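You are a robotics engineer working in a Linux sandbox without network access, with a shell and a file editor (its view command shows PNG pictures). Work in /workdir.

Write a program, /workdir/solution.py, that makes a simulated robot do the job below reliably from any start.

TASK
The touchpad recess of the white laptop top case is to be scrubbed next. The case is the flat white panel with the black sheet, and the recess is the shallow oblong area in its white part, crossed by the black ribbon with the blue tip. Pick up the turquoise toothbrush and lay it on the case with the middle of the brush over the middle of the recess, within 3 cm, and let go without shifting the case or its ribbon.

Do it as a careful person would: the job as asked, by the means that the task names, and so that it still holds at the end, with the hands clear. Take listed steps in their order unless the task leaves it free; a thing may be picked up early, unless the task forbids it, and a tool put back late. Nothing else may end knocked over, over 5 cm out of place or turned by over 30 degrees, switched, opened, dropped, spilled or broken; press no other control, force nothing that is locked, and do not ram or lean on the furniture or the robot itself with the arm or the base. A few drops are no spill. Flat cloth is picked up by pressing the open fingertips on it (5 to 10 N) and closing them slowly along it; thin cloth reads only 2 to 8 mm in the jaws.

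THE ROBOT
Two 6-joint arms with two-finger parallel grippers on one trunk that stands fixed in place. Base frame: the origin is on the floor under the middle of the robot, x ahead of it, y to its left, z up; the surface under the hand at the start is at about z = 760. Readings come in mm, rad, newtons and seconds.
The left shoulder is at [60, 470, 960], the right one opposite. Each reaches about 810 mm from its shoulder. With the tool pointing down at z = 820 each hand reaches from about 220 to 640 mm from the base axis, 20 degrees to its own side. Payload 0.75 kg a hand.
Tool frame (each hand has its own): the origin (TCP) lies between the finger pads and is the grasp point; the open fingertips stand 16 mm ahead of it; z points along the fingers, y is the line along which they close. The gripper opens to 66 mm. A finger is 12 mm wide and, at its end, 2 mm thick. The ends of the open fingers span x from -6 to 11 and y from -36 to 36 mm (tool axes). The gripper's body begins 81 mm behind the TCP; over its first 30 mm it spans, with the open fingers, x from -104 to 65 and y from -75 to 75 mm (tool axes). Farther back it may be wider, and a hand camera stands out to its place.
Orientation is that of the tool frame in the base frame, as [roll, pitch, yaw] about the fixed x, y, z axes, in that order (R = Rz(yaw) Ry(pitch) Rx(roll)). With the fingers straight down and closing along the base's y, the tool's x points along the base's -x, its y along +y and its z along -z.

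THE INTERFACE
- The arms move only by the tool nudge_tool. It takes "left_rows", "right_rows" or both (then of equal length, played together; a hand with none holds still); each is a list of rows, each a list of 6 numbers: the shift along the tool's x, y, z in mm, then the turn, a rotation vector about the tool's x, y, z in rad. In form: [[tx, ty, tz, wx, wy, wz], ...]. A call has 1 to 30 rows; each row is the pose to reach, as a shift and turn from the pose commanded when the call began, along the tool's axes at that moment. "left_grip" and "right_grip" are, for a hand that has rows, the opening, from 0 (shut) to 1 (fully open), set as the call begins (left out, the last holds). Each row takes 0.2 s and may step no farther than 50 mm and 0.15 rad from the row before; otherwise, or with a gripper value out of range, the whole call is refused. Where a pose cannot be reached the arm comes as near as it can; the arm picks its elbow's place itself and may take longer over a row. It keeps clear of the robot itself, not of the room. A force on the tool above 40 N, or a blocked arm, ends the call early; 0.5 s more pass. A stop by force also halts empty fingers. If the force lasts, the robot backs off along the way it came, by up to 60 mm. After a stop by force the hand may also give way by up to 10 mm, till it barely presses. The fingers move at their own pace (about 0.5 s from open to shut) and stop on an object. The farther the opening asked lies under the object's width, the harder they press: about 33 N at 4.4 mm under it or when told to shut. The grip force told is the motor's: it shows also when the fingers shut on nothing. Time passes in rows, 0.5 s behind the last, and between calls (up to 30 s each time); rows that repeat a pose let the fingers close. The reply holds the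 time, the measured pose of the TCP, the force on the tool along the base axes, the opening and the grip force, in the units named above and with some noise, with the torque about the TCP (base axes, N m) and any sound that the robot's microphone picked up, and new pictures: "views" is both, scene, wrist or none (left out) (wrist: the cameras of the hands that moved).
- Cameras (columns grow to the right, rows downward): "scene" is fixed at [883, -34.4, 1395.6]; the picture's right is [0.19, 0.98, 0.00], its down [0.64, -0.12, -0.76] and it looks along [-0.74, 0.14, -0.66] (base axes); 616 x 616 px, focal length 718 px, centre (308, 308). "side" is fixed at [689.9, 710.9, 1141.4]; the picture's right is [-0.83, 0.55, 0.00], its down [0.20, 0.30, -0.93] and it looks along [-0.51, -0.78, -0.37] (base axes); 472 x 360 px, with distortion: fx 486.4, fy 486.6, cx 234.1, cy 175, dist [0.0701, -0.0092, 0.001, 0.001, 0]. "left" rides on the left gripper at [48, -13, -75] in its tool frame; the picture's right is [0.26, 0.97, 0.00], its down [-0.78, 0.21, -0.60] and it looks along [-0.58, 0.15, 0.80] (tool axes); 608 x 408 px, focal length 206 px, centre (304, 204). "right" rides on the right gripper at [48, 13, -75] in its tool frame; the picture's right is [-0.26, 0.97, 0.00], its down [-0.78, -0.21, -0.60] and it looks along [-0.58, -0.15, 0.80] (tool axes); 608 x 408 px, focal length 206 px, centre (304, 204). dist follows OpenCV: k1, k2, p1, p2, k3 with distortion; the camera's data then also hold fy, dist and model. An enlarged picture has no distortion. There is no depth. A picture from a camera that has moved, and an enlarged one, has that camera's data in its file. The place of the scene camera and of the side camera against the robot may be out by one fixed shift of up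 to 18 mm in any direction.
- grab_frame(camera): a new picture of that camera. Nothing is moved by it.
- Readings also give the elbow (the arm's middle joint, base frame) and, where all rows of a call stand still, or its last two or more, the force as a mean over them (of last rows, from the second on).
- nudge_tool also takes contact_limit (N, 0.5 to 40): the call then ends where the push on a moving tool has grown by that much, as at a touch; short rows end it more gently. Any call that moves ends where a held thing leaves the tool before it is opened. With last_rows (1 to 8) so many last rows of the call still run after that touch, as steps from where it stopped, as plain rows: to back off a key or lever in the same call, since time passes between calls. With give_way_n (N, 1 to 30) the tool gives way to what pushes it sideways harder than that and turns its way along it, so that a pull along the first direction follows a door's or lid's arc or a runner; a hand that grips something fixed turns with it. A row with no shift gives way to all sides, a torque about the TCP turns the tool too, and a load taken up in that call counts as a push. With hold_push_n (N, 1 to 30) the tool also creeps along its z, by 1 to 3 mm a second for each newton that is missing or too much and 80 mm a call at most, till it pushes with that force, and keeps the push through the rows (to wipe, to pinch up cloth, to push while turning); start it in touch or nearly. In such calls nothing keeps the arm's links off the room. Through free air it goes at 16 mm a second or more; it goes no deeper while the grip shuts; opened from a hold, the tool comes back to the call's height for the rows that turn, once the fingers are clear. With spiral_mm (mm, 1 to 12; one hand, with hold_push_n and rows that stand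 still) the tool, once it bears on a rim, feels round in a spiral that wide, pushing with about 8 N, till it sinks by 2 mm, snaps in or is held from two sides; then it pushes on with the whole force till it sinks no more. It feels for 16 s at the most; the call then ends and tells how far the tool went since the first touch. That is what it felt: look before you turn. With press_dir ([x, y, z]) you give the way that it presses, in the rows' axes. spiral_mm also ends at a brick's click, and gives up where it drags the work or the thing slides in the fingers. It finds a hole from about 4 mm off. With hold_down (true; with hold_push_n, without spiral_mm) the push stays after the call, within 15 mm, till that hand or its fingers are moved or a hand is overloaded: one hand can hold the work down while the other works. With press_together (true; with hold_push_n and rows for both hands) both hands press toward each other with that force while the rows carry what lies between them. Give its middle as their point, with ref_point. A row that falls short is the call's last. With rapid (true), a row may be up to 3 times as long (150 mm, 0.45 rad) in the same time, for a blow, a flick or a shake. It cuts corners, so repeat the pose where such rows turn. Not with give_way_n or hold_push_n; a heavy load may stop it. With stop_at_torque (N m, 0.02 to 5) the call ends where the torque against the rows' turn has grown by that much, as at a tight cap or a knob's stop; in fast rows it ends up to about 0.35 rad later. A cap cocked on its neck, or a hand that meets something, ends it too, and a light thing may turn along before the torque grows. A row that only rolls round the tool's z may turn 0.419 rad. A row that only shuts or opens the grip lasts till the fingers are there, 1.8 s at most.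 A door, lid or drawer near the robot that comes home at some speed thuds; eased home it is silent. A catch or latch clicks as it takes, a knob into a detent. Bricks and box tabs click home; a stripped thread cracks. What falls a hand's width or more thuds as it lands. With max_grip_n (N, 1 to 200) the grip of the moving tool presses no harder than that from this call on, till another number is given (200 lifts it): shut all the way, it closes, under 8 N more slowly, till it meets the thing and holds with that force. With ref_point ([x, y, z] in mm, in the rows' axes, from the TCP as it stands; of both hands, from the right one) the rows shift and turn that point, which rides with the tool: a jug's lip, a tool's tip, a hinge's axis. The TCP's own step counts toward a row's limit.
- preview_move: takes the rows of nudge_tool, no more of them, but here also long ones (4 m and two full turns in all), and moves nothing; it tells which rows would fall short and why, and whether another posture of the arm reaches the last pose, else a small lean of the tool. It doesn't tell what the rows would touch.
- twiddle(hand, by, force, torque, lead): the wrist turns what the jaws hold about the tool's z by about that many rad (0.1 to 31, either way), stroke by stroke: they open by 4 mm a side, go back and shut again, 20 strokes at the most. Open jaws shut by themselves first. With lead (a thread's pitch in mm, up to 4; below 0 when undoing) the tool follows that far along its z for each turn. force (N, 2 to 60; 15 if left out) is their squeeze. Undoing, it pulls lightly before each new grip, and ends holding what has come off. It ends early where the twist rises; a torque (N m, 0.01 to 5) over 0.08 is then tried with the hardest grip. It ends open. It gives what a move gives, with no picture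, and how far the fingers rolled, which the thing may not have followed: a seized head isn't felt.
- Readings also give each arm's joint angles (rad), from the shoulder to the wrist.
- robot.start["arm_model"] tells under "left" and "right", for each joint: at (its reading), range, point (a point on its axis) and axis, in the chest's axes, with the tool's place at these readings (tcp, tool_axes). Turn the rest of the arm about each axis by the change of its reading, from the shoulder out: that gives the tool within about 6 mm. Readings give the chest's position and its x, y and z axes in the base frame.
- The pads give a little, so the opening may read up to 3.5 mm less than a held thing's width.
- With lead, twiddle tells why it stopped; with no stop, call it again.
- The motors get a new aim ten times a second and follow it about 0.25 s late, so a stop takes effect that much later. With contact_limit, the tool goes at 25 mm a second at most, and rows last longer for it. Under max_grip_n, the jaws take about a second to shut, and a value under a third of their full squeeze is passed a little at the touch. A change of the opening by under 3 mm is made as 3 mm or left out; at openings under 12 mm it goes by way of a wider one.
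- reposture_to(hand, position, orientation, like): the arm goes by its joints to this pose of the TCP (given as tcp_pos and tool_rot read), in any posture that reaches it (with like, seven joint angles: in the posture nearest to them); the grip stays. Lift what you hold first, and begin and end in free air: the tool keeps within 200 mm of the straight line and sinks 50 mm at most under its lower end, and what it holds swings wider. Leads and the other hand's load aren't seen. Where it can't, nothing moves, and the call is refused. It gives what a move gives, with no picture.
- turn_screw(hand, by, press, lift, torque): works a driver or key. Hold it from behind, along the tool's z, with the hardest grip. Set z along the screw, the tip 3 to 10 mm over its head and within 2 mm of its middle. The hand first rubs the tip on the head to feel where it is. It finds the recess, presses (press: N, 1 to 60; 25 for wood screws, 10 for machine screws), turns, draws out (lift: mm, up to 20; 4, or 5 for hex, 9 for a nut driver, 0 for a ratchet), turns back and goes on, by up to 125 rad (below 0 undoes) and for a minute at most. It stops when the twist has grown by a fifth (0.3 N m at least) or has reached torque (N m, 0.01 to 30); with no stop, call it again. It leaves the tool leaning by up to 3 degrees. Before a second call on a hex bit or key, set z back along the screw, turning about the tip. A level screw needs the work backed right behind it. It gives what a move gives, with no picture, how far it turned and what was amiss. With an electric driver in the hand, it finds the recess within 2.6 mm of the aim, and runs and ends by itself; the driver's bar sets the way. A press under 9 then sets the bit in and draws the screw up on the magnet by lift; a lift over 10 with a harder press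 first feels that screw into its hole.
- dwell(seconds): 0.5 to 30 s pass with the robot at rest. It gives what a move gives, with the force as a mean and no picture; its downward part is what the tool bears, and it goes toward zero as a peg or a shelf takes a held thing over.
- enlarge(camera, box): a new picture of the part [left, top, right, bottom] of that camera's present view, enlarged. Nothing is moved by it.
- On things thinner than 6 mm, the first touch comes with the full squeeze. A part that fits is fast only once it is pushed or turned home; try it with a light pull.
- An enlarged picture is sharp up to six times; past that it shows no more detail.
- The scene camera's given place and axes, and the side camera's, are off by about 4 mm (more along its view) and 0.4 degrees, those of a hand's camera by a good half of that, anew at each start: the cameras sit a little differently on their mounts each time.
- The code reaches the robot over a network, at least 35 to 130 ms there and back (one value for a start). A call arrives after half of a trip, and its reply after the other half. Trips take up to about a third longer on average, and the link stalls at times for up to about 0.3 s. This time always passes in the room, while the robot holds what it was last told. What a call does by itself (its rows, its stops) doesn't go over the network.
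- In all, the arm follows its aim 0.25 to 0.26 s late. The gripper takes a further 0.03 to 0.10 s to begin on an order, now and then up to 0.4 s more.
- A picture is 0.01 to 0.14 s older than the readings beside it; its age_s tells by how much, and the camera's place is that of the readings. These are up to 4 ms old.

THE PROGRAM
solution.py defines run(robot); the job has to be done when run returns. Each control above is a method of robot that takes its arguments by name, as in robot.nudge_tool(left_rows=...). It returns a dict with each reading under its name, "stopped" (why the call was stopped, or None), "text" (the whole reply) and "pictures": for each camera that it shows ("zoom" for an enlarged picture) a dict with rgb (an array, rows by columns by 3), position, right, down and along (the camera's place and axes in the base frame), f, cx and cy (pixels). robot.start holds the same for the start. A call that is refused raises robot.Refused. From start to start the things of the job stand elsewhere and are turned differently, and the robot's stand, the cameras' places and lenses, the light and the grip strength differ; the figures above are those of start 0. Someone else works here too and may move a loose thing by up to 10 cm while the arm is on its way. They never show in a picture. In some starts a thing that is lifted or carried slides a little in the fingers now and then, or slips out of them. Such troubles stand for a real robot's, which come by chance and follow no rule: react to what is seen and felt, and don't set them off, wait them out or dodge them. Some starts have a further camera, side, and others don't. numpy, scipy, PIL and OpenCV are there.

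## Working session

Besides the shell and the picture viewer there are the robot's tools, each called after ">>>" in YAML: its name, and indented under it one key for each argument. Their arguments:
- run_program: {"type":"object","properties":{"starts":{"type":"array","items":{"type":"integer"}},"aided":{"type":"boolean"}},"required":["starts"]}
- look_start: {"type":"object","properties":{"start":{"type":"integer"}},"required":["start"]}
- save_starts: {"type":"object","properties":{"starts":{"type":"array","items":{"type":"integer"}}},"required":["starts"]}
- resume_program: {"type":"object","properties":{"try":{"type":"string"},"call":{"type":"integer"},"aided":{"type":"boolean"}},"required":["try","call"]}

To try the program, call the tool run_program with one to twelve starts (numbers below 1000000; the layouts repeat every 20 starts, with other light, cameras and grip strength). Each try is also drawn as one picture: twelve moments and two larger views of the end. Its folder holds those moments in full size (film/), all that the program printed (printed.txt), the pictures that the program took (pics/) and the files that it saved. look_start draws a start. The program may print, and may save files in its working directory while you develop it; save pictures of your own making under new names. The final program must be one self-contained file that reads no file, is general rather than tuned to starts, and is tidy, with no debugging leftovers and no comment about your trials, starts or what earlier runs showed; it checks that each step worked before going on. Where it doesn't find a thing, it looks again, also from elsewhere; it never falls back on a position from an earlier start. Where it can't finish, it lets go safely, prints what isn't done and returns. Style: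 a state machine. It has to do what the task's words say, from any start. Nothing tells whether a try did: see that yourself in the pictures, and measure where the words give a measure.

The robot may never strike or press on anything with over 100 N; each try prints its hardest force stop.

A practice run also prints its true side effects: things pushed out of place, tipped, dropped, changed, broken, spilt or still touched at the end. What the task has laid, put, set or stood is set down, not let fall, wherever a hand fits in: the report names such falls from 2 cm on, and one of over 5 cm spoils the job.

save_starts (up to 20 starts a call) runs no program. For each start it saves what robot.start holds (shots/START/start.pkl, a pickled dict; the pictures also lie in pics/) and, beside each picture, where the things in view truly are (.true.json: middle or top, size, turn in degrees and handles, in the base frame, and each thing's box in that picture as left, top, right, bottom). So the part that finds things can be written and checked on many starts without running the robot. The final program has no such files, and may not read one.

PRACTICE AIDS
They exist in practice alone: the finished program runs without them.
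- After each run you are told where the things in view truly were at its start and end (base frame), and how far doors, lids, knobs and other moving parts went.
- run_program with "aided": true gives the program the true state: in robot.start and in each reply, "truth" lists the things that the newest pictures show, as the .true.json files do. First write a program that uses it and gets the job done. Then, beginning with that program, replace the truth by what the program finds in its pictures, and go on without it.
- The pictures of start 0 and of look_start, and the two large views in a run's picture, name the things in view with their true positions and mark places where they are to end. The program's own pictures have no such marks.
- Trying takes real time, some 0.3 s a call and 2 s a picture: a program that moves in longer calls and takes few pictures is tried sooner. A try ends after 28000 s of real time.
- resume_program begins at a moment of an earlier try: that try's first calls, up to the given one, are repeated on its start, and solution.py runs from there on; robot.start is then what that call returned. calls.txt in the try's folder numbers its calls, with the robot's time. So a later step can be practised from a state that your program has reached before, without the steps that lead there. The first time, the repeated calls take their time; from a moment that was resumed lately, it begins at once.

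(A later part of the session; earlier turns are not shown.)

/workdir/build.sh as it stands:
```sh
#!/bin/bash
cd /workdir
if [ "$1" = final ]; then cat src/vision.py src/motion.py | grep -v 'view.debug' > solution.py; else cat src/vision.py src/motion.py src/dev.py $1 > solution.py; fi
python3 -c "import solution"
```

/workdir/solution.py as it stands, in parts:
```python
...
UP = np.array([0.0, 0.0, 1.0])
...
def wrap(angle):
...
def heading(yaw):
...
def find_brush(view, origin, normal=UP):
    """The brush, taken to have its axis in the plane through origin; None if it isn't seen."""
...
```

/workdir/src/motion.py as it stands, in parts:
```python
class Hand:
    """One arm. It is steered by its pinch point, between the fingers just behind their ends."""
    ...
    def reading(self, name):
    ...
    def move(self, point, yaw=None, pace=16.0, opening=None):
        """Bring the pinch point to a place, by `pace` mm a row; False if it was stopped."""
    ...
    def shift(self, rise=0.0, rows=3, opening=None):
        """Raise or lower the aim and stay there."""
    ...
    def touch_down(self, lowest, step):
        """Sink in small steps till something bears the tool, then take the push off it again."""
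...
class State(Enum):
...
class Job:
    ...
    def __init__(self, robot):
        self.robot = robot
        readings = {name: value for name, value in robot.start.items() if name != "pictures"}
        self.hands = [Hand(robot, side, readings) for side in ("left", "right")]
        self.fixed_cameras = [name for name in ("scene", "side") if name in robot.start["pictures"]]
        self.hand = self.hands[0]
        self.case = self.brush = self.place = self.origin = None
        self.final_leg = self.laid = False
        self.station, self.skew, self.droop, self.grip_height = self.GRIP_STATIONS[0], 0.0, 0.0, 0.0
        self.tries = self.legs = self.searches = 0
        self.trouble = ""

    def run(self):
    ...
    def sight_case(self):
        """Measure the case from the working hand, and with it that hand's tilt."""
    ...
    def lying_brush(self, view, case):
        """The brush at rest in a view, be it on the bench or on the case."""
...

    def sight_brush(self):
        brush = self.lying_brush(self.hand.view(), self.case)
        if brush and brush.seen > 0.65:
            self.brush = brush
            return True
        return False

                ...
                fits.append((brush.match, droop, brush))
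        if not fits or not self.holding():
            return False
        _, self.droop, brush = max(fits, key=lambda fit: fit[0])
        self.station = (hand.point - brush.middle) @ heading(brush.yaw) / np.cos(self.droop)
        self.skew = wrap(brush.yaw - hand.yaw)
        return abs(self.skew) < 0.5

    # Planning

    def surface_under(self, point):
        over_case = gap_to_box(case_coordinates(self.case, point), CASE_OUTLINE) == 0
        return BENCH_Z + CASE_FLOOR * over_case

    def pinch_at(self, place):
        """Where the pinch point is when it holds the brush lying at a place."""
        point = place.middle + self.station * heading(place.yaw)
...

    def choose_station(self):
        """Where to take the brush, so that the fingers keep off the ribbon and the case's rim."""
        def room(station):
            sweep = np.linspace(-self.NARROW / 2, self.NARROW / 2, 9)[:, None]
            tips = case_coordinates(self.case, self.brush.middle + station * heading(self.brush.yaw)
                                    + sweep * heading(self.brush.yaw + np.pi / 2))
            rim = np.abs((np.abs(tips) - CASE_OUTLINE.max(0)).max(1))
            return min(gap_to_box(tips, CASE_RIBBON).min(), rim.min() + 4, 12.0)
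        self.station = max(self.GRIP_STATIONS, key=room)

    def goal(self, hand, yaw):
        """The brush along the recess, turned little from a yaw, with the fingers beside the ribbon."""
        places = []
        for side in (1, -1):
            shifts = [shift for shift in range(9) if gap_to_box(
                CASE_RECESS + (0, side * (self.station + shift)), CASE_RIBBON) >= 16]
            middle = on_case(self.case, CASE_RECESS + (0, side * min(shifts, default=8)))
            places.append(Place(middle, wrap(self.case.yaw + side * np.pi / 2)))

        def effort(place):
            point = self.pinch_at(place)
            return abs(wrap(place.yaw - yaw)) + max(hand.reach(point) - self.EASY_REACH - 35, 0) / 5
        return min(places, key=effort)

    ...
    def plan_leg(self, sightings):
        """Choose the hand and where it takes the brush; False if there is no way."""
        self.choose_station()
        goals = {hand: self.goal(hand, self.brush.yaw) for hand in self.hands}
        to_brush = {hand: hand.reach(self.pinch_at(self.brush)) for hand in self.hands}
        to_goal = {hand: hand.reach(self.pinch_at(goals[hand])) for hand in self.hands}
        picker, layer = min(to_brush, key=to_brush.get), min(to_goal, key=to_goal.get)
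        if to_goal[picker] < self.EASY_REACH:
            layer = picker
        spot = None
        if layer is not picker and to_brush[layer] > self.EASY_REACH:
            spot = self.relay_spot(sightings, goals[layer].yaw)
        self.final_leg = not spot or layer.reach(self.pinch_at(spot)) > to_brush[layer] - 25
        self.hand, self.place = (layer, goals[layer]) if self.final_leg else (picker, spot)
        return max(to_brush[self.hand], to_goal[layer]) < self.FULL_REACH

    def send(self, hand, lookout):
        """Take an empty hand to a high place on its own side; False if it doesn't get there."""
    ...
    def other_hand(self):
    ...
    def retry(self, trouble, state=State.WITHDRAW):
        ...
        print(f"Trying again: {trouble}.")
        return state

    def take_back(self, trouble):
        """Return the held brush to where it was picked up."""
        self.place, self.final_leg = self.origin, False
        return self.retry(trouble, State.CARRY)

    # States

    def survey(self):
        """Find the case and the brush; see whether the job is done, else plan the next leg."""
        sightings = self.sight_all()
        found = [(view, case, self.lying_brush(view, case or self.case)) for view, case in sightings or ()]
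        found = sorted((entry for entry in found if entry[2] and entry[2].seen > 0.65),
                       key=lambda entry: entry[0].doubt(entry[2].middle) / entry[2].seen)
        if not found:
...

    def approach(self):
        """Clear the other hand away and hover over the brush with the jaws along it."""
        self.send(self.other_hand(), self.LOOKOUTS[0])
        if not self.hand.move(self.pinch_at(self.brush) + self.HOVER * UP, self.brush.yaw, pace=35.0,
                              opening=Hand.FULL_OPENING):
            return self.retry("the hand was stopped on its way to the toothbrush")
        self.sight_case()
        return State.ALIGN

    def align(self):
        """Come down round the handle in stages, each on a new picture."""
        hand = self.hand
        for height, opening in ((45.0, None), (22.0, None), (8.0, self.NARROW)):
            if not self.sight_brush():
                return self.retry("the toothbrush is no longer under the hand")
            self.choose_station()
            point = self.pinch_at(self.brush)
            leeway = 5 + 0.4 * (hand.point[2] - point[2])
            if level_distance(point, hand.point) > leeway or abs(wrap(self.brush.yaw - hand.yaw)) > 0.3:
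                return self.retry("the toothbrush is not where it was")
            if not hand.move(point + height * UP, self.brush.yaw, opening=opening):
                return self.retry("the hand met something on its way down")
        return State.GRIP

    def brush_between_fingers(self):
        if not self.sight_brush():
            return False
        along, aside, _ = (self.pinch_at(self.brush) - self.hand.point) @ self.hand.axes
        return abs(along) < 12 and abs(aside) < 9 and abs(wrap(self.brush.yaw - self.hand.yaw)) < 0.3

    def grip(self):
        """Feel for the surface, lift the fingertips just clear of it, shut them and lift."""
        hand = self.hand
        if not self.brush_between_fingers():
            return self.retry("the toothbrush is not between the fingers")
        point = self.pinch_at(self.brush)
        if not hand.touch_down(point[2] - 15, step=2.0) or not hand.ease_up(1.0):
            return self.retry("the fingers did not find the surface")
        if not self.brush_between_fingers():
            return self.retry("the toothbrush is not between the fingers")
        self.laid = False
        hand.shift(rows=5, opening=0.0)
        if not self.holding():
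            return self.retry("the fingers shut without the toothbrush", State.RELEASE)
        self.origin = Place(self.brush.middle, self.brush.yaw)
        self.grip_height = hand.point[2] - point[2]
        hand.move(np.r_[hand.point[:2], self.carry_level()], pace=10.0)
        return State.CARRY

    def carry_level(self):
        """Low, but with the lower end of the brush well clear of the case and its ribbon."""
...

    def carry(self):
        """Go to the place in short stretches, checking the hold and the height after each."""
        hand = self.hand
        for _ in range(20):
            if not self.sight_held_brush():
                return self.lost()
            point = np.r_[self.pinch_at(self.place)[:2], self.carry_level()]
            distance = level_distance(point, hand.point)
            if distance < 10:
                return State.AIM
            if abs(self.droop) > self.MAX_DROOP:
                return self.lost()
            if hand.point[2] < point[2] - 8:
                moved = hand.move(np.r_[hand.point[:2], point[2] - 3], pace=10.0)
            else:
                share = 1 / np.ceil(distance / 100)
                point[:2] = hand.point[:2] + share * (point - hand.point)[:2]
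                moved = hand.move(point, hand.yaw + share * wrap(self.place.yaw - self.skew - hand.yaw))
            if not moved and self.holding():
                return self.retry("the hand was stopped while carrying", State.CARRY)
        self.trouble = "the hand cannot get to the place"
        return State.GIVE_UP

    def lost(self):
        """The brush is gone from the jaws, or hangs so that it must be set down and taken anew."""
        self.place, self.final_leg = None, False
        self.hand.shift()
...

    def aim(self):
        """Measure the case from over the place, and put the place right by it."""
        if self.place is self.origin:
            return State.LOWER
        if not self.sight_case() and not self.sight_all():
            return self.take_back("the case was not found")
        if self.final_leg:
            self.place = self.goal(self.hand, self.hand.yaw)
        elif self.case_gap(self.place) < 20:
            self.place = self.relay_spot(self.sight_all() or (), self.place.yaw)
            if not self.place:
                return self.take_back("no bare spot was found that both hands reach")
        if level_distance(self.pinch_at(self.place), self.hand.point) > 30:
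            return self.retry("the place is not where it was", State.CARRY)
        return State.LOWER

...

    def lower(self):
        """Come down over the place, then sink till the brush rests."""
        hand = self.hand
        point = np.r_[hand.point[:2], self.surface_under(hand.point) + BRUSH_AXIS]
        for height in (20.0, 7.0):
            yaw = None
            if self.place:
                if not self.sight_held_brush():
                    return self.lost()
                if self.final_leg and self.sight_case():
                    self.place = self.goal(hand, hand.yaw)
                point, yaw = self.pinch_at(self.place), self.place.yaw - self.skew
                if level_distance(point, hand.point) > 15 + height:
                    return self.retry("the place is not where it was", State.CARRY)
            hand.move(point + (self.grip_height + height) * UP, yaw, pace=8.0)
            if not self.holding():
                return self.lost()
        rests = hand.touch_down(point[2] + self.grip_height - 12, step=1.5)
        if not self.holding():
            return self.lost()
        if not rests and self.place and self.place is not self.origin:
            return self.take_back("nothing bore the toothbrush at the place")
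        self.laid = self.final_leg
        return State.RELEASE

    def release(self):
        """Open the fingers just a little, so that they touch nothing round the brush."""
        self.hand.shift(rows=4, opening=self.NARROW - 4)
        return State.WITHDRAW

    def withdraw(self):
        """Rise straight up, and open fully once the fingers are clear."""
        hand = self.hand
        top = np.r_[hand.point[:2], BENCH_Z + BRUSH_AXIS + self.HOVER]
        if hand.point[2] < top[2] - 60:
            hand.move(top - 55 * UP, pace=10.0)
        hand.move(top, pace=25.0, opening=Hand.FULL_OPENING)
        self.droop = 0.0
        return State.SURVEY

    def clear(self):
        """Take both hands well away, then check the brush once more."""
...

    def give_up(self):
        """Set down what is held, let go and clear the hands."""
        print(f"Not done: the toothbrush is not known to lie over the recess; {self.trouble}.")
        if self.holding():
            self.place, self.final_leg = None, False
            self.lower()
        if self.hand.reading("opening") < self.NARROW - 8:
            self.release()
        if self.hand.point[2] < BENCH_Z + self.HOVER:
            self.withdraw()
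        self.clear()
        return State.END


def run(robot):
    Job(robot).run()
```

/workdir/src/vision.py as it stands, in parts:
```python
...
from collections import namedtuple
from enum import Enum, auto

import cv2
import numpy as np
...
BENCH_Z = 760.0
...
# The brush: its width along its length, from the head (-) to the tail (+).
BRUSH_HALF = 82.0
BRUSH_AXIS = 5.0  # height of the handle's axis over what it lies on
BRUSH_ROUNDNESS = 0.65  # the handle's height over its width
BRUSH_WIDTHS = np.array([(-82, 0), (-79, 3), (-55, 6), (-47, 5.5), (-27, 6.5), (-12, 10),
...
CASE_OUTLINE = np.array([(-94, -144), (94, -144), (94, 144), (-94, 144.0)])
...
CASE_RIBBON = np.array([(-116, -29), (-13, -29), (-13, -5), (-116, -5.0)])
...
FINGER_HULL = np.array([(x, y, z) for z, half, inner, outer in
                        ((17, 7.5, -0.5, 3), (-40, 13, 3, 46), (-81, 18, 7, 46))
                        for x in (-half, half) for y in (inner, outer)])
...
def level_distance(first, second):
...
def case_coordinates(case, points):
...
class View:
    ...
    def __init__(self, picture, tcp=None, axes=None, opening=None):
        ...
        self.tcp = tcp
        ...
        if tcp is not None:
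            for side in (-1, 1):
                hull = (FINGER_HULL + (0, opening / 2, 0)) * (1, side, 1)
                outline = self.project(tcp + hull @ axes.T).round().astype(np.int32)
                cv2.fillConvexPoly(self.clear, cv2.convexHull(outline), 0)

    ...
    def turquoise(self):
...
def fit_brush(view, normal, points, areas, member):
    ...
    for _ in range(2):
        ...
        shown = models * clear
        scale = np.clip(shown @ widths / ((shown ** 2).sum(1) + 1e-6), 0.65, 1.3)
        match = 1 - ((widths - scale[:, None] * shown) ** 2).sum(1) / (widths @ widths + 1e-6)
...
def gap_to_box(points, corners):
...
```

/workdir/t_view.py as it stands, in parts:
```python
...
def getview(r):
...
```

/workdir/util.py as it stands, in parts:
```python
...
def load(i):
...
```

View /workdir/pics/a.png

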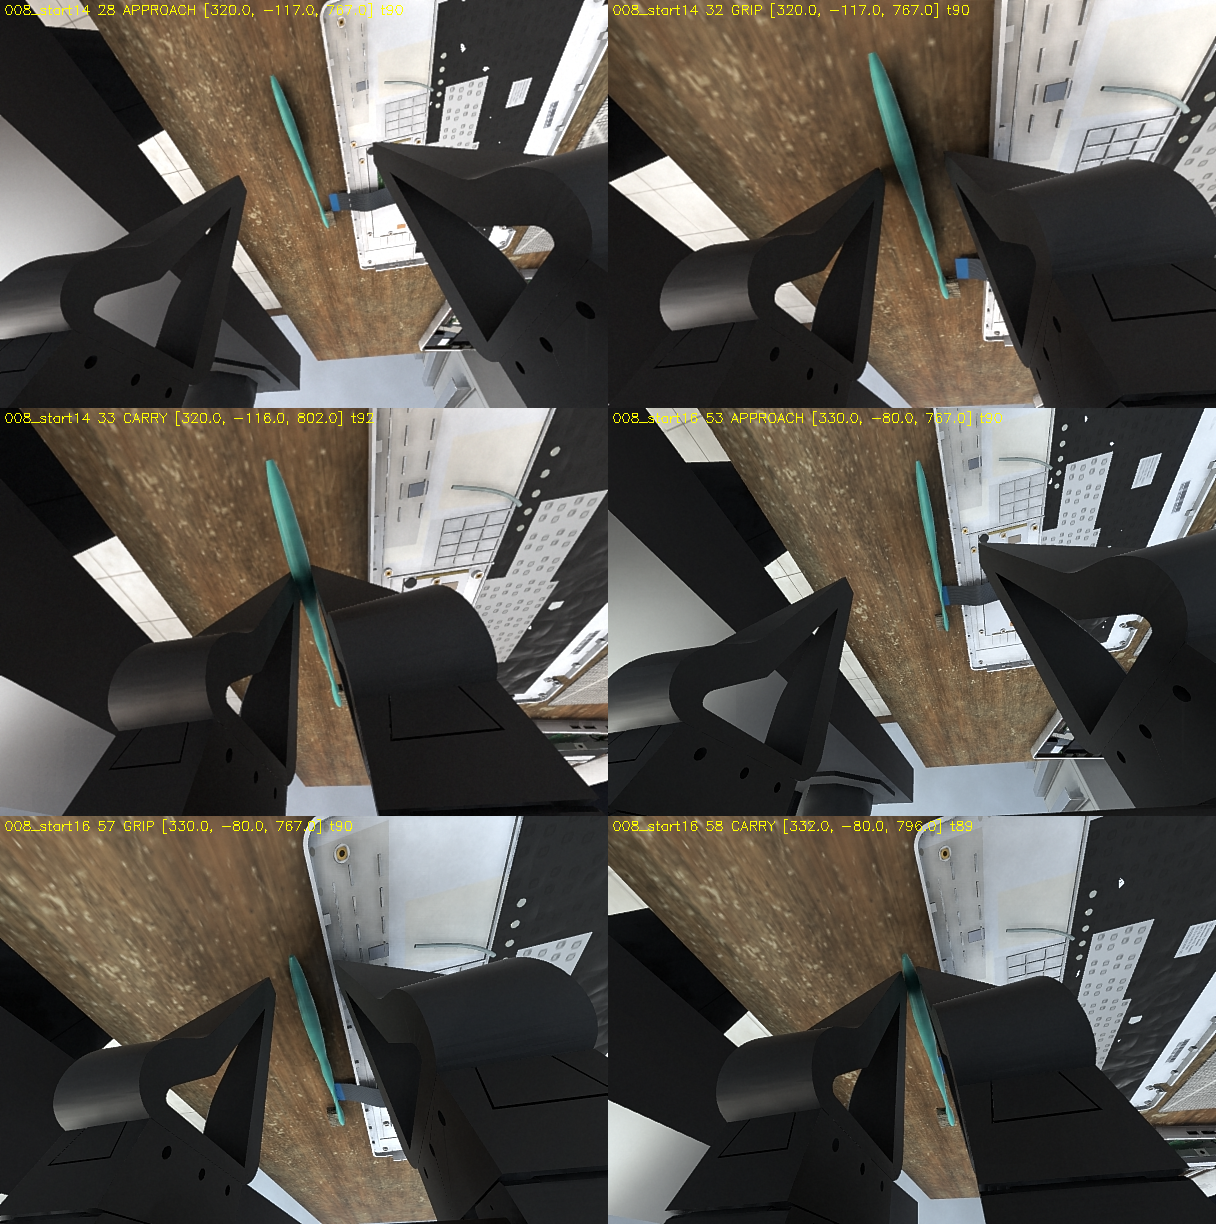

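```bash
cd /workdir && cat > t_held.py <<'EOF'
import sys,pickle,glob,cv2,numpy as np
import solution as S
from solution import *
from t_view import getview
def held(r):
    c,v=getview(r); ax=Rotation.from_euler('xyz',r[c+'_tool_rot']).as_matrix(); pt=v.tcp+11*ax[:,2]; yaw=np.arctan2(ax[1,0],ax[0,0])
    fits=[]; orig=S.fit_brush
    for droop in np.arange(-0.2,0.8,0.05):
        def spy(*a):
            f=orig(*a); fits.append((f.match,droop,f)); return f
        S.fit_brush=spy
        find_brush(v,pt,np.cos(droop)*UP-np.sin(droop)*heading(yaw)); S.fit_brush=orig
    if not fits: return None
    m,d,f=max(fits,key=lambda f:f[0])
    return f"m{m:.3f} seen{f.seen:.2f} dr{np.degrees(d):.0f} st{(pt-f.middle)@heading(f.yaw)/np.cos(d):.0f} sk{np.degrees(wrap(f.yaw-yaw)):.0f} o{r[c+'_opening']}"
for spec in sys.argv[1:]:
    d,ids=spec.split(':'); log=pickle.load(open(f'runs/{d}/log.pkl','rb'))
    for i in (map(int,ids.split(',')) if ids else [i for i,(st,r) in enumerate(log) if st in('CARRY','LOWER') and list(r['pictures'])[0] in('left','right')]):
        st,r=log[i]; b=r['T']['old toothbrush']; print(d,i,st,held(r),b['centre'],b['tilt'])
EOF
python3 t_held.py 008_start14:22,33,43,53,63,73,83 008_start16:15,58,68 007_start3: 007_start6:9
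```

```text
008_start14 22 CARRY m0.989 seen1.00 dr-0 st37 sk1 o14.6 [275.0, -40.0, 802.0] 2
008_start14 33 CARRY m1.000 seen0.00 dr17 st303 sk-3 o7.0 [320.0, -116.0, 802.0] 92
008_start14 43 CARRY m1.000 seen0.00 dr17 st328 sk-3 o7.0 [323.0, -115.0, 802.0] 90
008_start14 53 CARRY m1.000 seen0.00 dr17 st312 sk-3 o7.0 [323.0, -113.0, 801.0] 91
008_start14 63 CARRY m1.000 seen0.00 dr20 st-210 sk177 o7.0 [326.0, -112.0, 802.0] 91
008_start14 73 CARRY m1.000 seen0.00 dr17 st-113 sk177 o7.0 [332.0, -107.0, 803.0] 92
008_start14 83 CARRY m1.000 seen0.00 dr14 st-212 sk177 o7.0 [333.0, -105.0, 801.0] 91
008_start16 15 CARRY m0.977 seen1.00 dr20 st36 sk1 o14.4 [254.0, 66.0, 789.0] 16
008_start16 58 CARRY m1.000 seen0.00 dr9 st532 sk32 o7.0 [332.0, -80.0, 796.0] 89
008_start16 68 CARRY m1.000 seen0.00 dr17 st-135 sk176 o9.4 [333.0, -84.0, 796.0] 83
007_start3 9 CARRY m0.987 seen1.00 dr3 st36 sk0 o14.7 [378.0, 271.0, 799.0] 2
007_start3 10 CARRY m0.988 seen1.00 dr3 st34 sk0 o14.5 [363.0, 202.0, 797.0] 1
007_start3 11 CARRY m0.989 seen1.00 dr3 st34 sk0 o14.5 [352.0, 127.0, 800.0] 1
007_start3 12 CARRY m0.987 seen1.00 dr3 st34 sk0 o14.5 [341.0, 47.0, 800.0] 2
007_start3 13 CARRY m0.988 seen1.00 dr3 st34 sk0 o14.5 [327.0, -29.0, 799.0] 2
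007_start3 14 LOWER m0.988 seen1.00 dr3 st34 sk0 o14.5 [328.0, -30.0, 789.0] 2
007_start3 30 CARRY m0.807 seen0.18 dr40 st-90 sk-5 o16.0 [321.0, 29.0, 772.0] 2
007_start3 40 CARRY m0.984 seen1.00 dr17 st38 sk-1 o14.5 [326.0, 31.0, 789.0] 10
007_start3 41 CARRY m0.982 seen1.00 dr11 st34 sk-2 o14.1 [390.0, -36.0, 818.0] 6
007_start3 42 CARRY m0.980 seen1.00 dr11 st34 sk-2 o14.1 [423.0, -77.0, 802.0] 5
007_start3 43 CARRY m0.986 seen1.00 dr14 st36 sk-2 o14.1 [456.0, -115.0, 803.0] 5
007_start3 44 LOWER m0.987 seen1.00 dr14 st34 sk-2 o14.1 [452.0, -124.0, 788.0] 7
007_start6 9 CARRY m0.982 seen1.00 dr20 st34 sk-0 o16.2 [313.0, 156.0, 774.0] 5
```

```bash
cd /workdir && for s in 13 17 18 19; do echo == $s; awk '/CARRY>WITHDRAW r/{f=1} f' runs/008_start$s/trace.txt | grep -v '^  ' | grep -E '^(CARRY|ALIGN|GRIP|LOWER|SURVEY>C)' | cut -c1-180 ; done
```

```text
== 13
CARRY>WITHDRAW r t100 pt[374 -73 806] tilt[3 1] s39 dr-0 sk-3 gh4.0 o0.0 |true [378, -114, 774] -85 2
ALIGN>GRIP r t110 pt[380 -85 780] tilt[1 1] B[ 381 -111]97 m0.98 |true [378, -114, 774] -85 2
GRIP>CARRY r t128 pt[377 -87 800] tilt[1 1] s26 dr0 sk-3 gh2.7 o13.8 |true [379, -116, 801] -87 1
CARRY>AIM r t130 pt[396 -91 799] tilt[1 1] s26 dr6 sk-2 gh2.7 o13.8 |true [398, -119, 800] -89 1
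LOWER>RELEASE r t142 pt[402 -84 774] tilt[1 1] s26 dr6 sk-2 gh2.7 o13.8 |true [403, -112, 774] -89 1
SURVEY>CLEAR r t148 pt[402 -84 854] tilt[1 1] B[ 406 -108]93 m0.98 C[ 401 -118  764]3 m0.94 P[ 401 -111]92 |true [404, -113, 774] -90 5 K[445, -99] R[330, -104, 769]
== 17
CARRY>WITHDRAW r t101 pt[435 -99 809] tilt[0 0] s36 dr-0 sk-2 gh0.2 o0.0 |true [434, -135, 774] -90 4
ALIGN>GRIP r t111 pt[ 437 -100  779] tilt[-1  0] B[ 437 -136]89 m0.98 |true [434, -135, 774] -90 4
GRIP>CARRY r t128 pt[ 437 -101  799] tilt[-1  0] s36 dr0 sk-2 gh0.3 o14.3 |true [437, -134, 803] -91 2
CARRY>AIM r t130 pt[ 452 -133  806] tilt[-1  0] s34 dr3 sk-1 gh0.3 o14.3 |true [452, -167, 810] -90 2
LOWER>RELEASE r t143 pt[ 453 -139  771] tilt[0 0] s34 dr3 sk-1 gh0.3 o14.3 |true [453, -172, 774] -89 1
SURVEY>CLEAR r t148 pt[ 456 -137  854] tilt[0 0] B[ 466 -170]91 m0.97 C[ 452 -170  765]-1 m0.94 P[ 452 -171]89 |true [454, -172, 774] -90 5 K[496, -148] R[381, -153, 768]
== 18
CARRY>WITHDRAW r t96 pt[316 -40 806] tilt[1 2] s34 dr-0 sk-1 gh4.4 o0.0 |true [315, -70, 768] -87 0
ALIGN>GRIP r t105 pt[316 -38 773] tilt[0 3] B[318 -74]94 m0.99 |true [315, -70, 768] -87 0
GRIP>CARRY r t122 pt[315 -40 801] tilt[0 3] s36 dr0 sk-1 gh3.4 o14.3 |true [315, -71, 801] -88 3
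CARRY>AIM r t124 pt[393 -93 794] tilt[0 3] s36 dr3 sk-1 gh3.4 o14.3 |true [392, -125, 795] -91 1
LOWER>RELEASE r t140 pt[403 -86 775] tilt[2 2] s36 dr3 sk-1 gh3.4 o14.3 |true [403, -117, 774] -89 1
SURVEY>CLEAR r t145 pt[405 -84 856] tilt[2 2] B[ 404 -122]92 m0.98 C[ 401 -124  767]2 m0.95 P[ 400 -126]91 |true [402, -117, 774] -88 6 K[446, -98] R[330, -104, 767]
== 19
CARRY>WITHDRAW r t96 pt[ 436 -127  803] tilt[3 4] s38 dr3 sk1 gh10.0 o0.0 |true [434, -168, 774] -101 2
ALIGN>GRIP r t106 pt[ 440 -128  780] tilt[4 3] B[ 431 -164]78 m0.98 |true [434, -168, 774] -101 2
GRIP>CARRY r t122 pt[ 440 -129  802] tilt[4 3] s36 dr0 sk1 gh5.5 o14.7 |true [435, -168, 801] -100 2
CARRY>AIM r t122 pt[ 440 -129  802] tilt[4 3] s37 dr3 sk-0 gh5.5 o14.7 |true [435, -168, 801] -100 2
LOWER>RELEASE r t138 pt[ 447 -134  776] tilt[4 3] s37 dr3 sk-0 gh5.5 o14.7 |true [449, -173, 774] -89 1
SURVEY>CLEAR r t143 pt[ 448 -133  856] tilt[4 3] B[ 446 -168]91 m0.98 C[ 446 -181  769]-0 m0.98 P[ 445 -169]89 |true [450, -174, 774] -88 6 K[494, -149] R[379, -155, 768]
```

```bash
cd /workdir && sed -i 's/    if not fits: return None/    fits=[f for f in fits if f[2].seen>0.25]\n    if not fits: return None/' t_held.py && python3 t_held.py 008_start14:33,43,53,63,73,83 008_start16:58,68; sed -i 's/0.65, 1.3)/0.45, 1.3)/' src/vision.py; ./build.sh; python3 t_held.py 008_start14:33,43,53,63,73,83 008_start16:58,68; cat > /tmp/t.py <<'EOF'
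import sys; sys.path.insert(0,'/workdir')
from t_view import *
tiles=[]
for d,i in (('008_start14',33),('008_start16',58),('008_start14',22),('008_start14',32)):
    r=pickle.load(open(f'runs/{d}/log.pkl','rb'))[i][1]; c,v=getview(r)
    img=v.rgb.astype(np.uint8).copy(); img[v.clear<0.5,0]+=60; img[v.turquoise()>0,2]=255
    tiles.append(cv2.resize(img[30:330,200:400],None,fx=1.6,fy=1.6))
cv2.imwrite('pics/a.png',np.hstack(tiles)[...,::-1])
EOF
python3 /tmp/t.py
```

```text
008_start14 33 CARRY None [320.0, -116.0, 802.0] 92
008_start14 43 CARRY m0.918 seen0.39 dr14 st42 sk-3 o7.0 [323.0, -115.0, 802.0] 90
008_start14 53 CARRY None [323.0, -113.0, 801.0] 91
008_start14 63 CARRY None [326.0, -112.0, 802.0] 91
008_start14 73 CARRY None [332.0, -107.0, 803.0] 92
008_start14 83 CARRY None [333.0, -105.0, 801.0] 91
008_start16 58 CARRY None [332.0, -80.0, 796.0] 89
008_start16 68 CARRY None [333.0, -84.0, 796.0] 83
008_start14 33 CARRY m0.997 seen0.40 dr-11 st35 sk1 o7.0 [320.0, -116.0, 802.0] 92
008_start14 43 CARRY m0.997 seen0.42 dr-11 st37 sk1 o7.0 [323.0, -115.0, 802.0] 90
008_start14 53 CARRY m0.997 seen0.45 dr-11 st35 sk1 o7.0 [323.0, -113.0, 801.0] 91
008_start14 63 CARRY m0.997 seen0.41 dr-11 st34 sk0 o7.0 [326.0, -112.0, 802.0] 91
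008_start14 73 CARRY m0.995 seen0.43 dr-11 st36 sk0 o7.0 [332.0, -107.0, 803.0] 92
008_start14 83 CARRY None [333.0, -105.0, 801.0] 91
008_start16 58 CARRY None [332.0, -80.0, 796.0] 89
008_start16 68 CARRY m0.993 seen0.29 dr-3 st66 sk1 o9.4 [333.0, -84.0, 796.0] 83
```

View /workdir/pics/a.png

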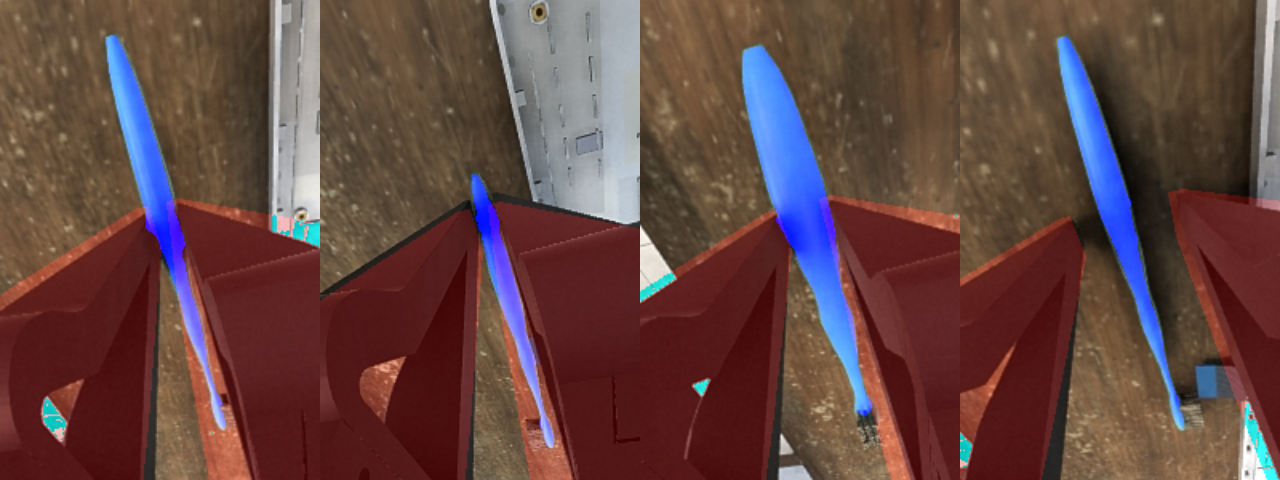

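```bash
cd /workdir && python3 - <<'EOF'
p='src/vision.py'; s=open(p).read()
a="""            for side in (-1, 1):
                hull = (FINGER_HULL + (0, opening / 2, 0)) * (1, side, 1)
"""
b="""            for side in (-1, 1):
                hull = (FINGER_HULL + (0, max(opening, BRUSH_WIDTH) / 2, 0)) * (1, side, 1)
"""
assert a in s; s=s.replace(a,b)
s=s.replace("BRUSH_HALF = 82.0\n","BRUSH_HALF = 82.0\nBRUSH_WIDTH = 16.0\n")
open(p,'w').write(s)
EOF
./build.sh; python3 t_held.py 008_start14:22,33,43,53,63,73,83 008_start16:15,58,68 007_start3:30,40,41
```

```text
008_start14 22 CARRY m0.989 seen1.00 dr-0 st37 sk1 o14.6 [275.0, -40.0, 802.0] 2
008_start14 33 CARRY m0.973 seen1.00 dr-6 st34 sk-0 o7.0 [320.0, -116.0, 802.0] 92
008_start14 43 CARRY m0.973 seen1.00 dr-6 st36 sk-0 o7.0 [323.0, -115.0, 802.0] 90
008_start14 53 CARRY m0.972 seen1.00 dr-6 st34 sk0 o7.0 [323.0, -113.0, 801.0] 91
008_start14 63 CARRY m0.972 seen1.00 dr-6 st33 sk-0 o7.0 [326.0, -112.0, 802.0] 91
008_start14 73 CARRY m0.970 seen1.00 dr-6 st35 sk-0 o7.0 [332.0, -107.0, 803.0] 92
008_start14 83 CARRY m0.970 seen1.00 dr-6 st69 sk-0 o7.0 [333.0, -105.0, 801.0] 91
008_start16 15 CARRY m0.977 seen1.00 dr20 st36 sk1 o14.4 [254.0, 66.0, 789.0] 16
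008_start16 58 CARRY m0.957 seen1.00 dr-0 st65 sk-0 o7.0 [332.0, -80.0, 796.0] 89
008_start16 68 CARRY m0.955 seen1.00 dr-0 st67 sk-0 o9.4 [333.0, -84.0, 796.0] 83
007_start3 30 CARRY m0.879 seen0.51 dr40 st89 sk175 o16.0 [321.0, 29.0, 772.0] 2
007_start3 40 CARRY m0.984 seen1.00 dr17 st38 sk-1 o14.5 [326.0, 31.0, 789.0] 10
007_start3 41 CARRY m0.982 seen1.00 dr11 st34 sk-2 o14.1 [390.0, -36.0, 818.0] 6
```

```bash
cd /workdir && grep -h -A4 '^GRIP>CARRY r' runs/006_start2/trace.txt | cut -c1-120; cat > t_lag.py <<'EOF'
import re,glob,sys,numpy as np
rows=[]
for d in sorted(sum([glob.glob('runs/'+p+'*') for p in sys.argv[1:]],[])):
    if d.endswith('006_start3'): continue
    out={}
    for l in open(d+'/trace.txt'):
        m=re.match(r'  (\w+)\s+(\w) t\S+ at \[\s*(\S+)\s+(\S+)\s+(\S+?)\s*\] r(\d+) lag (\S+) (\S+)',l)
        if not m: continue
        st,h=m[1],m[2]; z=float(m[5])-11; r=int(m[6]); lo,lz=float(m[7]),float(m[8])
        if st=='CARRY': out.setdefault(h+'z',[]).append(int(z))
        if st=='WITHDRAW' and r>450: out.setdefault(h+'up',[]).append(lz-(11-0.055*r))
        if st=='ALIGN' and r>450: out.setdefault(h+'dn',[]).append(lz-7)
    print(d[5:],out.get('lz',[])[:5],out.get('rz',[])[:4],{k:round(float(np.median(v))) for k,v in out.items() if k[1]!='z'})
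EOF
python3 t_lag.py 005 006 007 008
```

```text
GRIP>CARRY r t154 pt[273  -5 800] tilt[-2  0] s36 dr0 sk2 gh1.9 o14.3 |true [273, -36, 802] -86 1
  CARRY    r t156.4 at [336.6 -45.8 815.8] r506 lag -2.2 -14.1 F [8.2, 15.0, -5.3] o 14.3 
  CARRY    r t158.8 at [396.4 -97.4 799.4] r502 lag -3.1 -5.6 F [-3.1, -2.8, -2.5] o 14.3 
CARRY>AIM r t159 pt[396 -98 788] tilt[-2  0] s32 dr3 sk1 gh1.9 o14.3 |true [398, -129, 789] -86 1
AIM>LOWER r t159 pt[396 -97 788] tilt[-2  0] C[ 400 -122  768]-3 m0.82 P[ 400 -121]87 |true [398, -129, 789] -86 1
005_start0 [795, 803, 797] [804, 803] {'lup': -5, 'rdn': 2, 'rup': 1}
006_start1 [797, 800] [806, 803] {'lup': -3, 'rdn': 1, 'rup': -1}
006_start15 [803, 797, 800, 800] [798, 799] {'lup': -5, 'rdn': 1, 'rup': -1}
006_start2 [797, 801, 799, 800, 796] [804, 788] {'lup': -2, 'rdn': -1, 'rup': 0, 'ldn': -2}
006_start5 [790, 800, 797, 800] [807, 797] {'ldn': 1, 'lup': -2, 'rdn': 1, 'rup': -2}
006_start8 [797, 800, 800] [799, 799] {'lup': -3, 'rdn': 1, 'rup': 1}
007_start10 [796, 797, 800, 800, 799] [804, 791] {'lup': -4, 'rdn': -5, 'rup': -6}
007_start11 [797, 801, 799, 799] [805, 803] {'lup': -6, 'rdn': 2, 'rup': -1}
007_start12 [797, 799, 800, 801] [805, 804] {'lup': -5, 'rdn': 2, 'rup': 0}
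007_start3 [797, 800, 800, 799] [829, 827, 810, 811] {'lup': -5, 'rdn': -2, 'rup': 5}
007_start4 [797, 801, 799, 800] [805, 804] {'lup': -4, 'rdn': 3, 'rup': -1}
007_start6 [802, 818, 796, 800, 801] [805, 802] {'lup': -3, 'rdn': -7, 'rup': -8}
007_start7 [796, 800, 800, 799] [803, 797] {'lup': -2, 'rdn': 4, 'rup': -3}
007_start9 [797, 801] [807, 802] {'lup': -2, 'rdn': 1, 'rup': -1}
008_start13 [798, 800] [804, 805, 805, 805] {'lup': -2, 'rdn': -1, 'rup': -2}
008_start14 [797, 799] [806, 807, 807, 807] {'lup': -3, 'rdn': 0, 'rup': -1}
008_start16 [800, 794] [801, 805, 805, 805] {'lup': -1, 'rdn': 0, 'rup': 2}
008_start17 [795, 801, 802] [808, 808, 808, 809] {'lup': -3, 'rdn': 1, 'rup': 0}
008_start18 [805, 797, 800, 800] [804, 805, 806, 806] {'ldn': 1, 'lup': -3, 'rdn': 3, 'rup': 0}
008_start19 [806, 797, 800] [803, 803, 802, 803] {'ldn': 0, 'lup': -1, 'rdn': 1, 'rup': 1}
```

```bash
cd /workdir && python3 - <<'EOF'
p='src/motion.py'; s=open(p).read()
def rep(a,b):
    global s
    assert s.count(a)==1,(s.count(a),a)
    s=s.replace(a,b)
def between(a,b,new):
    global s
    i=s.index(a); j=s.index(b,i)
    s=s[:i]+new+s[j:]
rep('''        self.station, self.skew, self.droop, self.grip_height = self.GRIP_STATIONS[0], 0.0, 0.0, 0.0
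''','''        self.station = self.GRIP_STATIONS[0]
        self.sidestep = self.skew = self.droop = self.grip_height = 0.0
''')
between('    def sight_brush(self):','    # Planning','''    def sight_brush(self, least_seen=0.65):
        brush = self.lying_brush(self.hand.view(), self.case)
        if brush and brush.seen > least_seen:
            self.brush = brush
            return True
        return False

    def holding(self):
        return 4.0 < self.hand.reading("opening") < BRUSH_WIDTH + 4

    def sight_held_brush(self):
        """Measure how the brush sits in the jaws; False if it doesn't show there."""
        hand, view = self.hand, self.hand.view()
        fits = []
        for droop in np.arange(-0.2, 0.8, 0.05):
            brush = find_brush(view, hand.point, np.cos(droop) * UP - np.sin(droop) * heading(hand.yaw))
            if brush and abs(wrap(brush.yaw - hand.yaw)) < 0.5:
                fits.append((brush.match, droop, brush))
        if not fits:
            return False
        _, self.droop, brush = max(fits, key=lambda fit: fit[0])
        self.station = (hand.point - brush.middle) @ heading(brush.yaw) / np.cos(self.droop)
        self.skew = wrap(brush.yaw - hand.yaw)
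        return True

''')
between('    def choose_station(self):','    def goal(self','''    def grip_point(self):
        return self.pinch_at(self.brush) + self.sidestep * heading(self.brush.yaw + np.pi / 2)

    def choose_grip(self):
        """Where to take the brush, so that the fingers keep off the ribbon and the case's rim."""
        def merit(grip):
            station, sidestep = grip
            sweep = sidestep + np.linspace(-self.NARROW / 2, self.NARROW / 2, 17)[:, None]
            tips = case_coordinates(self.case, self.brush.middle + station * heading(self.brush.yaw)
                                    + sweep * heading(self.brush.yaw + np.pi / 2))
            rim = np.abs((np.abs(tips) - CASE_OUTLINE.max(0)).max(1))
            room = min(gap_to_box(tips, CASE_RIBBON).min(), rim.min(), 14.0)
            return room - 0.1 * abs(station - self.GRIP_STATIONS[0]) - 0.3 * abs(sidestep)
        self.station, self.sidestep = max(product(self.GRIP_STATIONS, (0.0, -3.0, 3.0, -6.0, 6.0)),
                                          key=merit)

''')
rep('''        self.choose_station()
        goals =''','''        self.choose_grip()
        goals =''')
between('    def take_back(self','    # States','''    def take_back(self, trouble):
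        """Return the held brush to where it was picked up."""
        self.place, self.final_leg = self.origin, False
        return self.retry(trouble, State.CARRY)

    def shorten_leg(self):
        """Make for the nearer end of the leg, as both are known to be fit to lay the brush on."""
        if (level_distance(self.pinch_at(self.origin), self.hand.point)
                < level_distance(self.pinch_at(self.place), self.hand.point)):
            self.place, self.final_leg = self.origin, False

''')
between('    def approach(self):','    def brush_between_fingers','''    def approach(self):
        """Clear the other hand away and hover over the brush with the jaws along it."""
        hand = self.hand
        self.send(self.other_hand(), self.LOOKOUTS[0])
        for _ in range(2):
            if not hand.move(self.grip_point() + self.HOVER * UP, self.brush.yaw, pace=35.0,
                             opening=Hand.FULL_OPENING):
                return self.retry("the hand was stopped on its way to the toothbrush")
            self.sight_case()
            if not self.sight_brush(least_seen=0.45):
                return self.retry("the toothbrush does not show under the hand")
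            self.choose_grip()
            distance = level_distance(self.grip_point(), hand.point)
            if distance < 25 and abs(wrap(self.brush.yaw - hand.yaw)) < 0.25:
                return State.ALIGN
            if distance > 70:
                break
        return self.retry("the toothbrush is not where it was")

    def align(self):
        """Come down round the handle in stages, each on a new picture."""
        hand = self.hand
        for height, opening in ((45.0, None), (22.0, None), (8.0, self.NARROW)):
            if not self.sight_brush():
                return self.retry("the toothbrush is no longer under the hand")
            point = self.grip_point()
            leeway = 5 + 0.4 * (hand.point[2] - point[2])
            if level_distance(point, hand.point) > leeway or abs(wrap(self.brush.yaw - hand.yaw)) > 0.3:
                return self.retry("the toothbrush is not where it was")
            if not hand.move(point + height * UP, self.brush.yaw, opening=opening):
                return self.retry("the hand met something on its way down")
        return State.GRIP

''')
rep("abs(along) < 12 and abs(aside) < 9 and","abs(along) < 12 and abs(aside) < 11 and")
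between('    def carry(self):','    def aim(self):','''    def carry(self):
        """Go to the place in stretches, checking the hold and the height after each."""
        hand = self.hand
        for _ in range(12):
            if not self.holding():
                return self.retry("the toothbrush slipped out of the fingers")
            if not self.sight_held_brush() or abs(self.droop) > self.MAX_DROOP:
                self.shorten_leg()
                return self.retry("the toothbrush has sagged in the fingers", State.LOWER)
            level = self.carry_level()
            point = np.r_[self.pinch_at(self.place)[:2], np.clip(hand.point[2], level, level + 8)]
            distance = level_distance(point, hand.point)
            if distance < 15:
                return State.AIM
            if hand.point[2] < level - 8:
                moved = hand.move(np.r_[hand.point[:2], level - 3], pace=10.0)
            else:
                share = 1 / np.ceil(distance / 200)
                point[:2] = hand.point[:2] + share * (point - hand.point)[:2]
                moved = hand.move(point, hand.yaw + share * wrap(self.place.yaw - self.skew - hand.yaw))
            if not moved and self.holding():
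                return self.retry("the hand was stopped while carrying", State.CARRY)
        self.trouble = "the hand cannot get to the place"
        return State.GIVE_UP

''')
between('    def lower(self):','    def withdraw(self):','''    def lower(self):
        """Come down over the place, then sink till the brush rests."""
        hand = self.hand
        for height in (20.0, 7.0):
            self.sight_held_brush()
            if self.final_leg and self.sight_case():
                self.place = self.goal(hand, hand.yaw)
            point = self.pinch_at(self.place) + self.grip_height * UP
            stops = [point + height * UP]
            if level_distance(point, hand.point) > 10 + height:
                stops.insert(0, np.r_[point[:2], self.carry_level()])
            for stop in stops:
                hand.move(stop, self.place.yaw - self.skew, pace=8.0)
                if not self.holding():
                    return self.retry("the toothbrush slipped out of the fingers")
        rests = hand.touch_down(point[2] - 12, step=1.5)
        if not self.holding():
            return self.retry("the toothbrush slipped out of the fingers")
        if not rests and self.place is not self.origin:
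            return self.take_back("nothing bore the toothbrush at the place")
        self.laid = self.final_leg
        return State.RELEASE

    def release(self):
        """Open the fingers just a little, so that they touch nothing round the brush."""
        self.hand.shift(rows=4, opening=self.hand.reading("opening") + 13)
        return State.WITHDRAW

''')
between('    def give_up(self):','def run(robot):','''    def give_up(self):
        """Set down what is held, let go and clear the hands."""
        print(f"Not done: the toothbrush is not known to lie over the recess; {self.trouble}.")
        if self.holding():
            self.shorten_leg()
            self.lower()
            self.release()
        if self.hand.point[2] < BENCH_Z + self.HOVER:
            self.withdraw()
        self.clear()
        return State.END


''')
rep('''            return self.retry("the fingers shut without the toothbrush", State.RELEASE)''','''            return self.retry("the fingers shut without the toothbrush")''')
open(p,'w').write(s)
p='src/vision.py'; s=open(p).read()
rep("from enum import Enum, auto\n","from enum import Enum, auto\nfrom itertools import product\n")
open(p,'w').write(s)
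EOF
./build.sh
```

```text
(no output)
```

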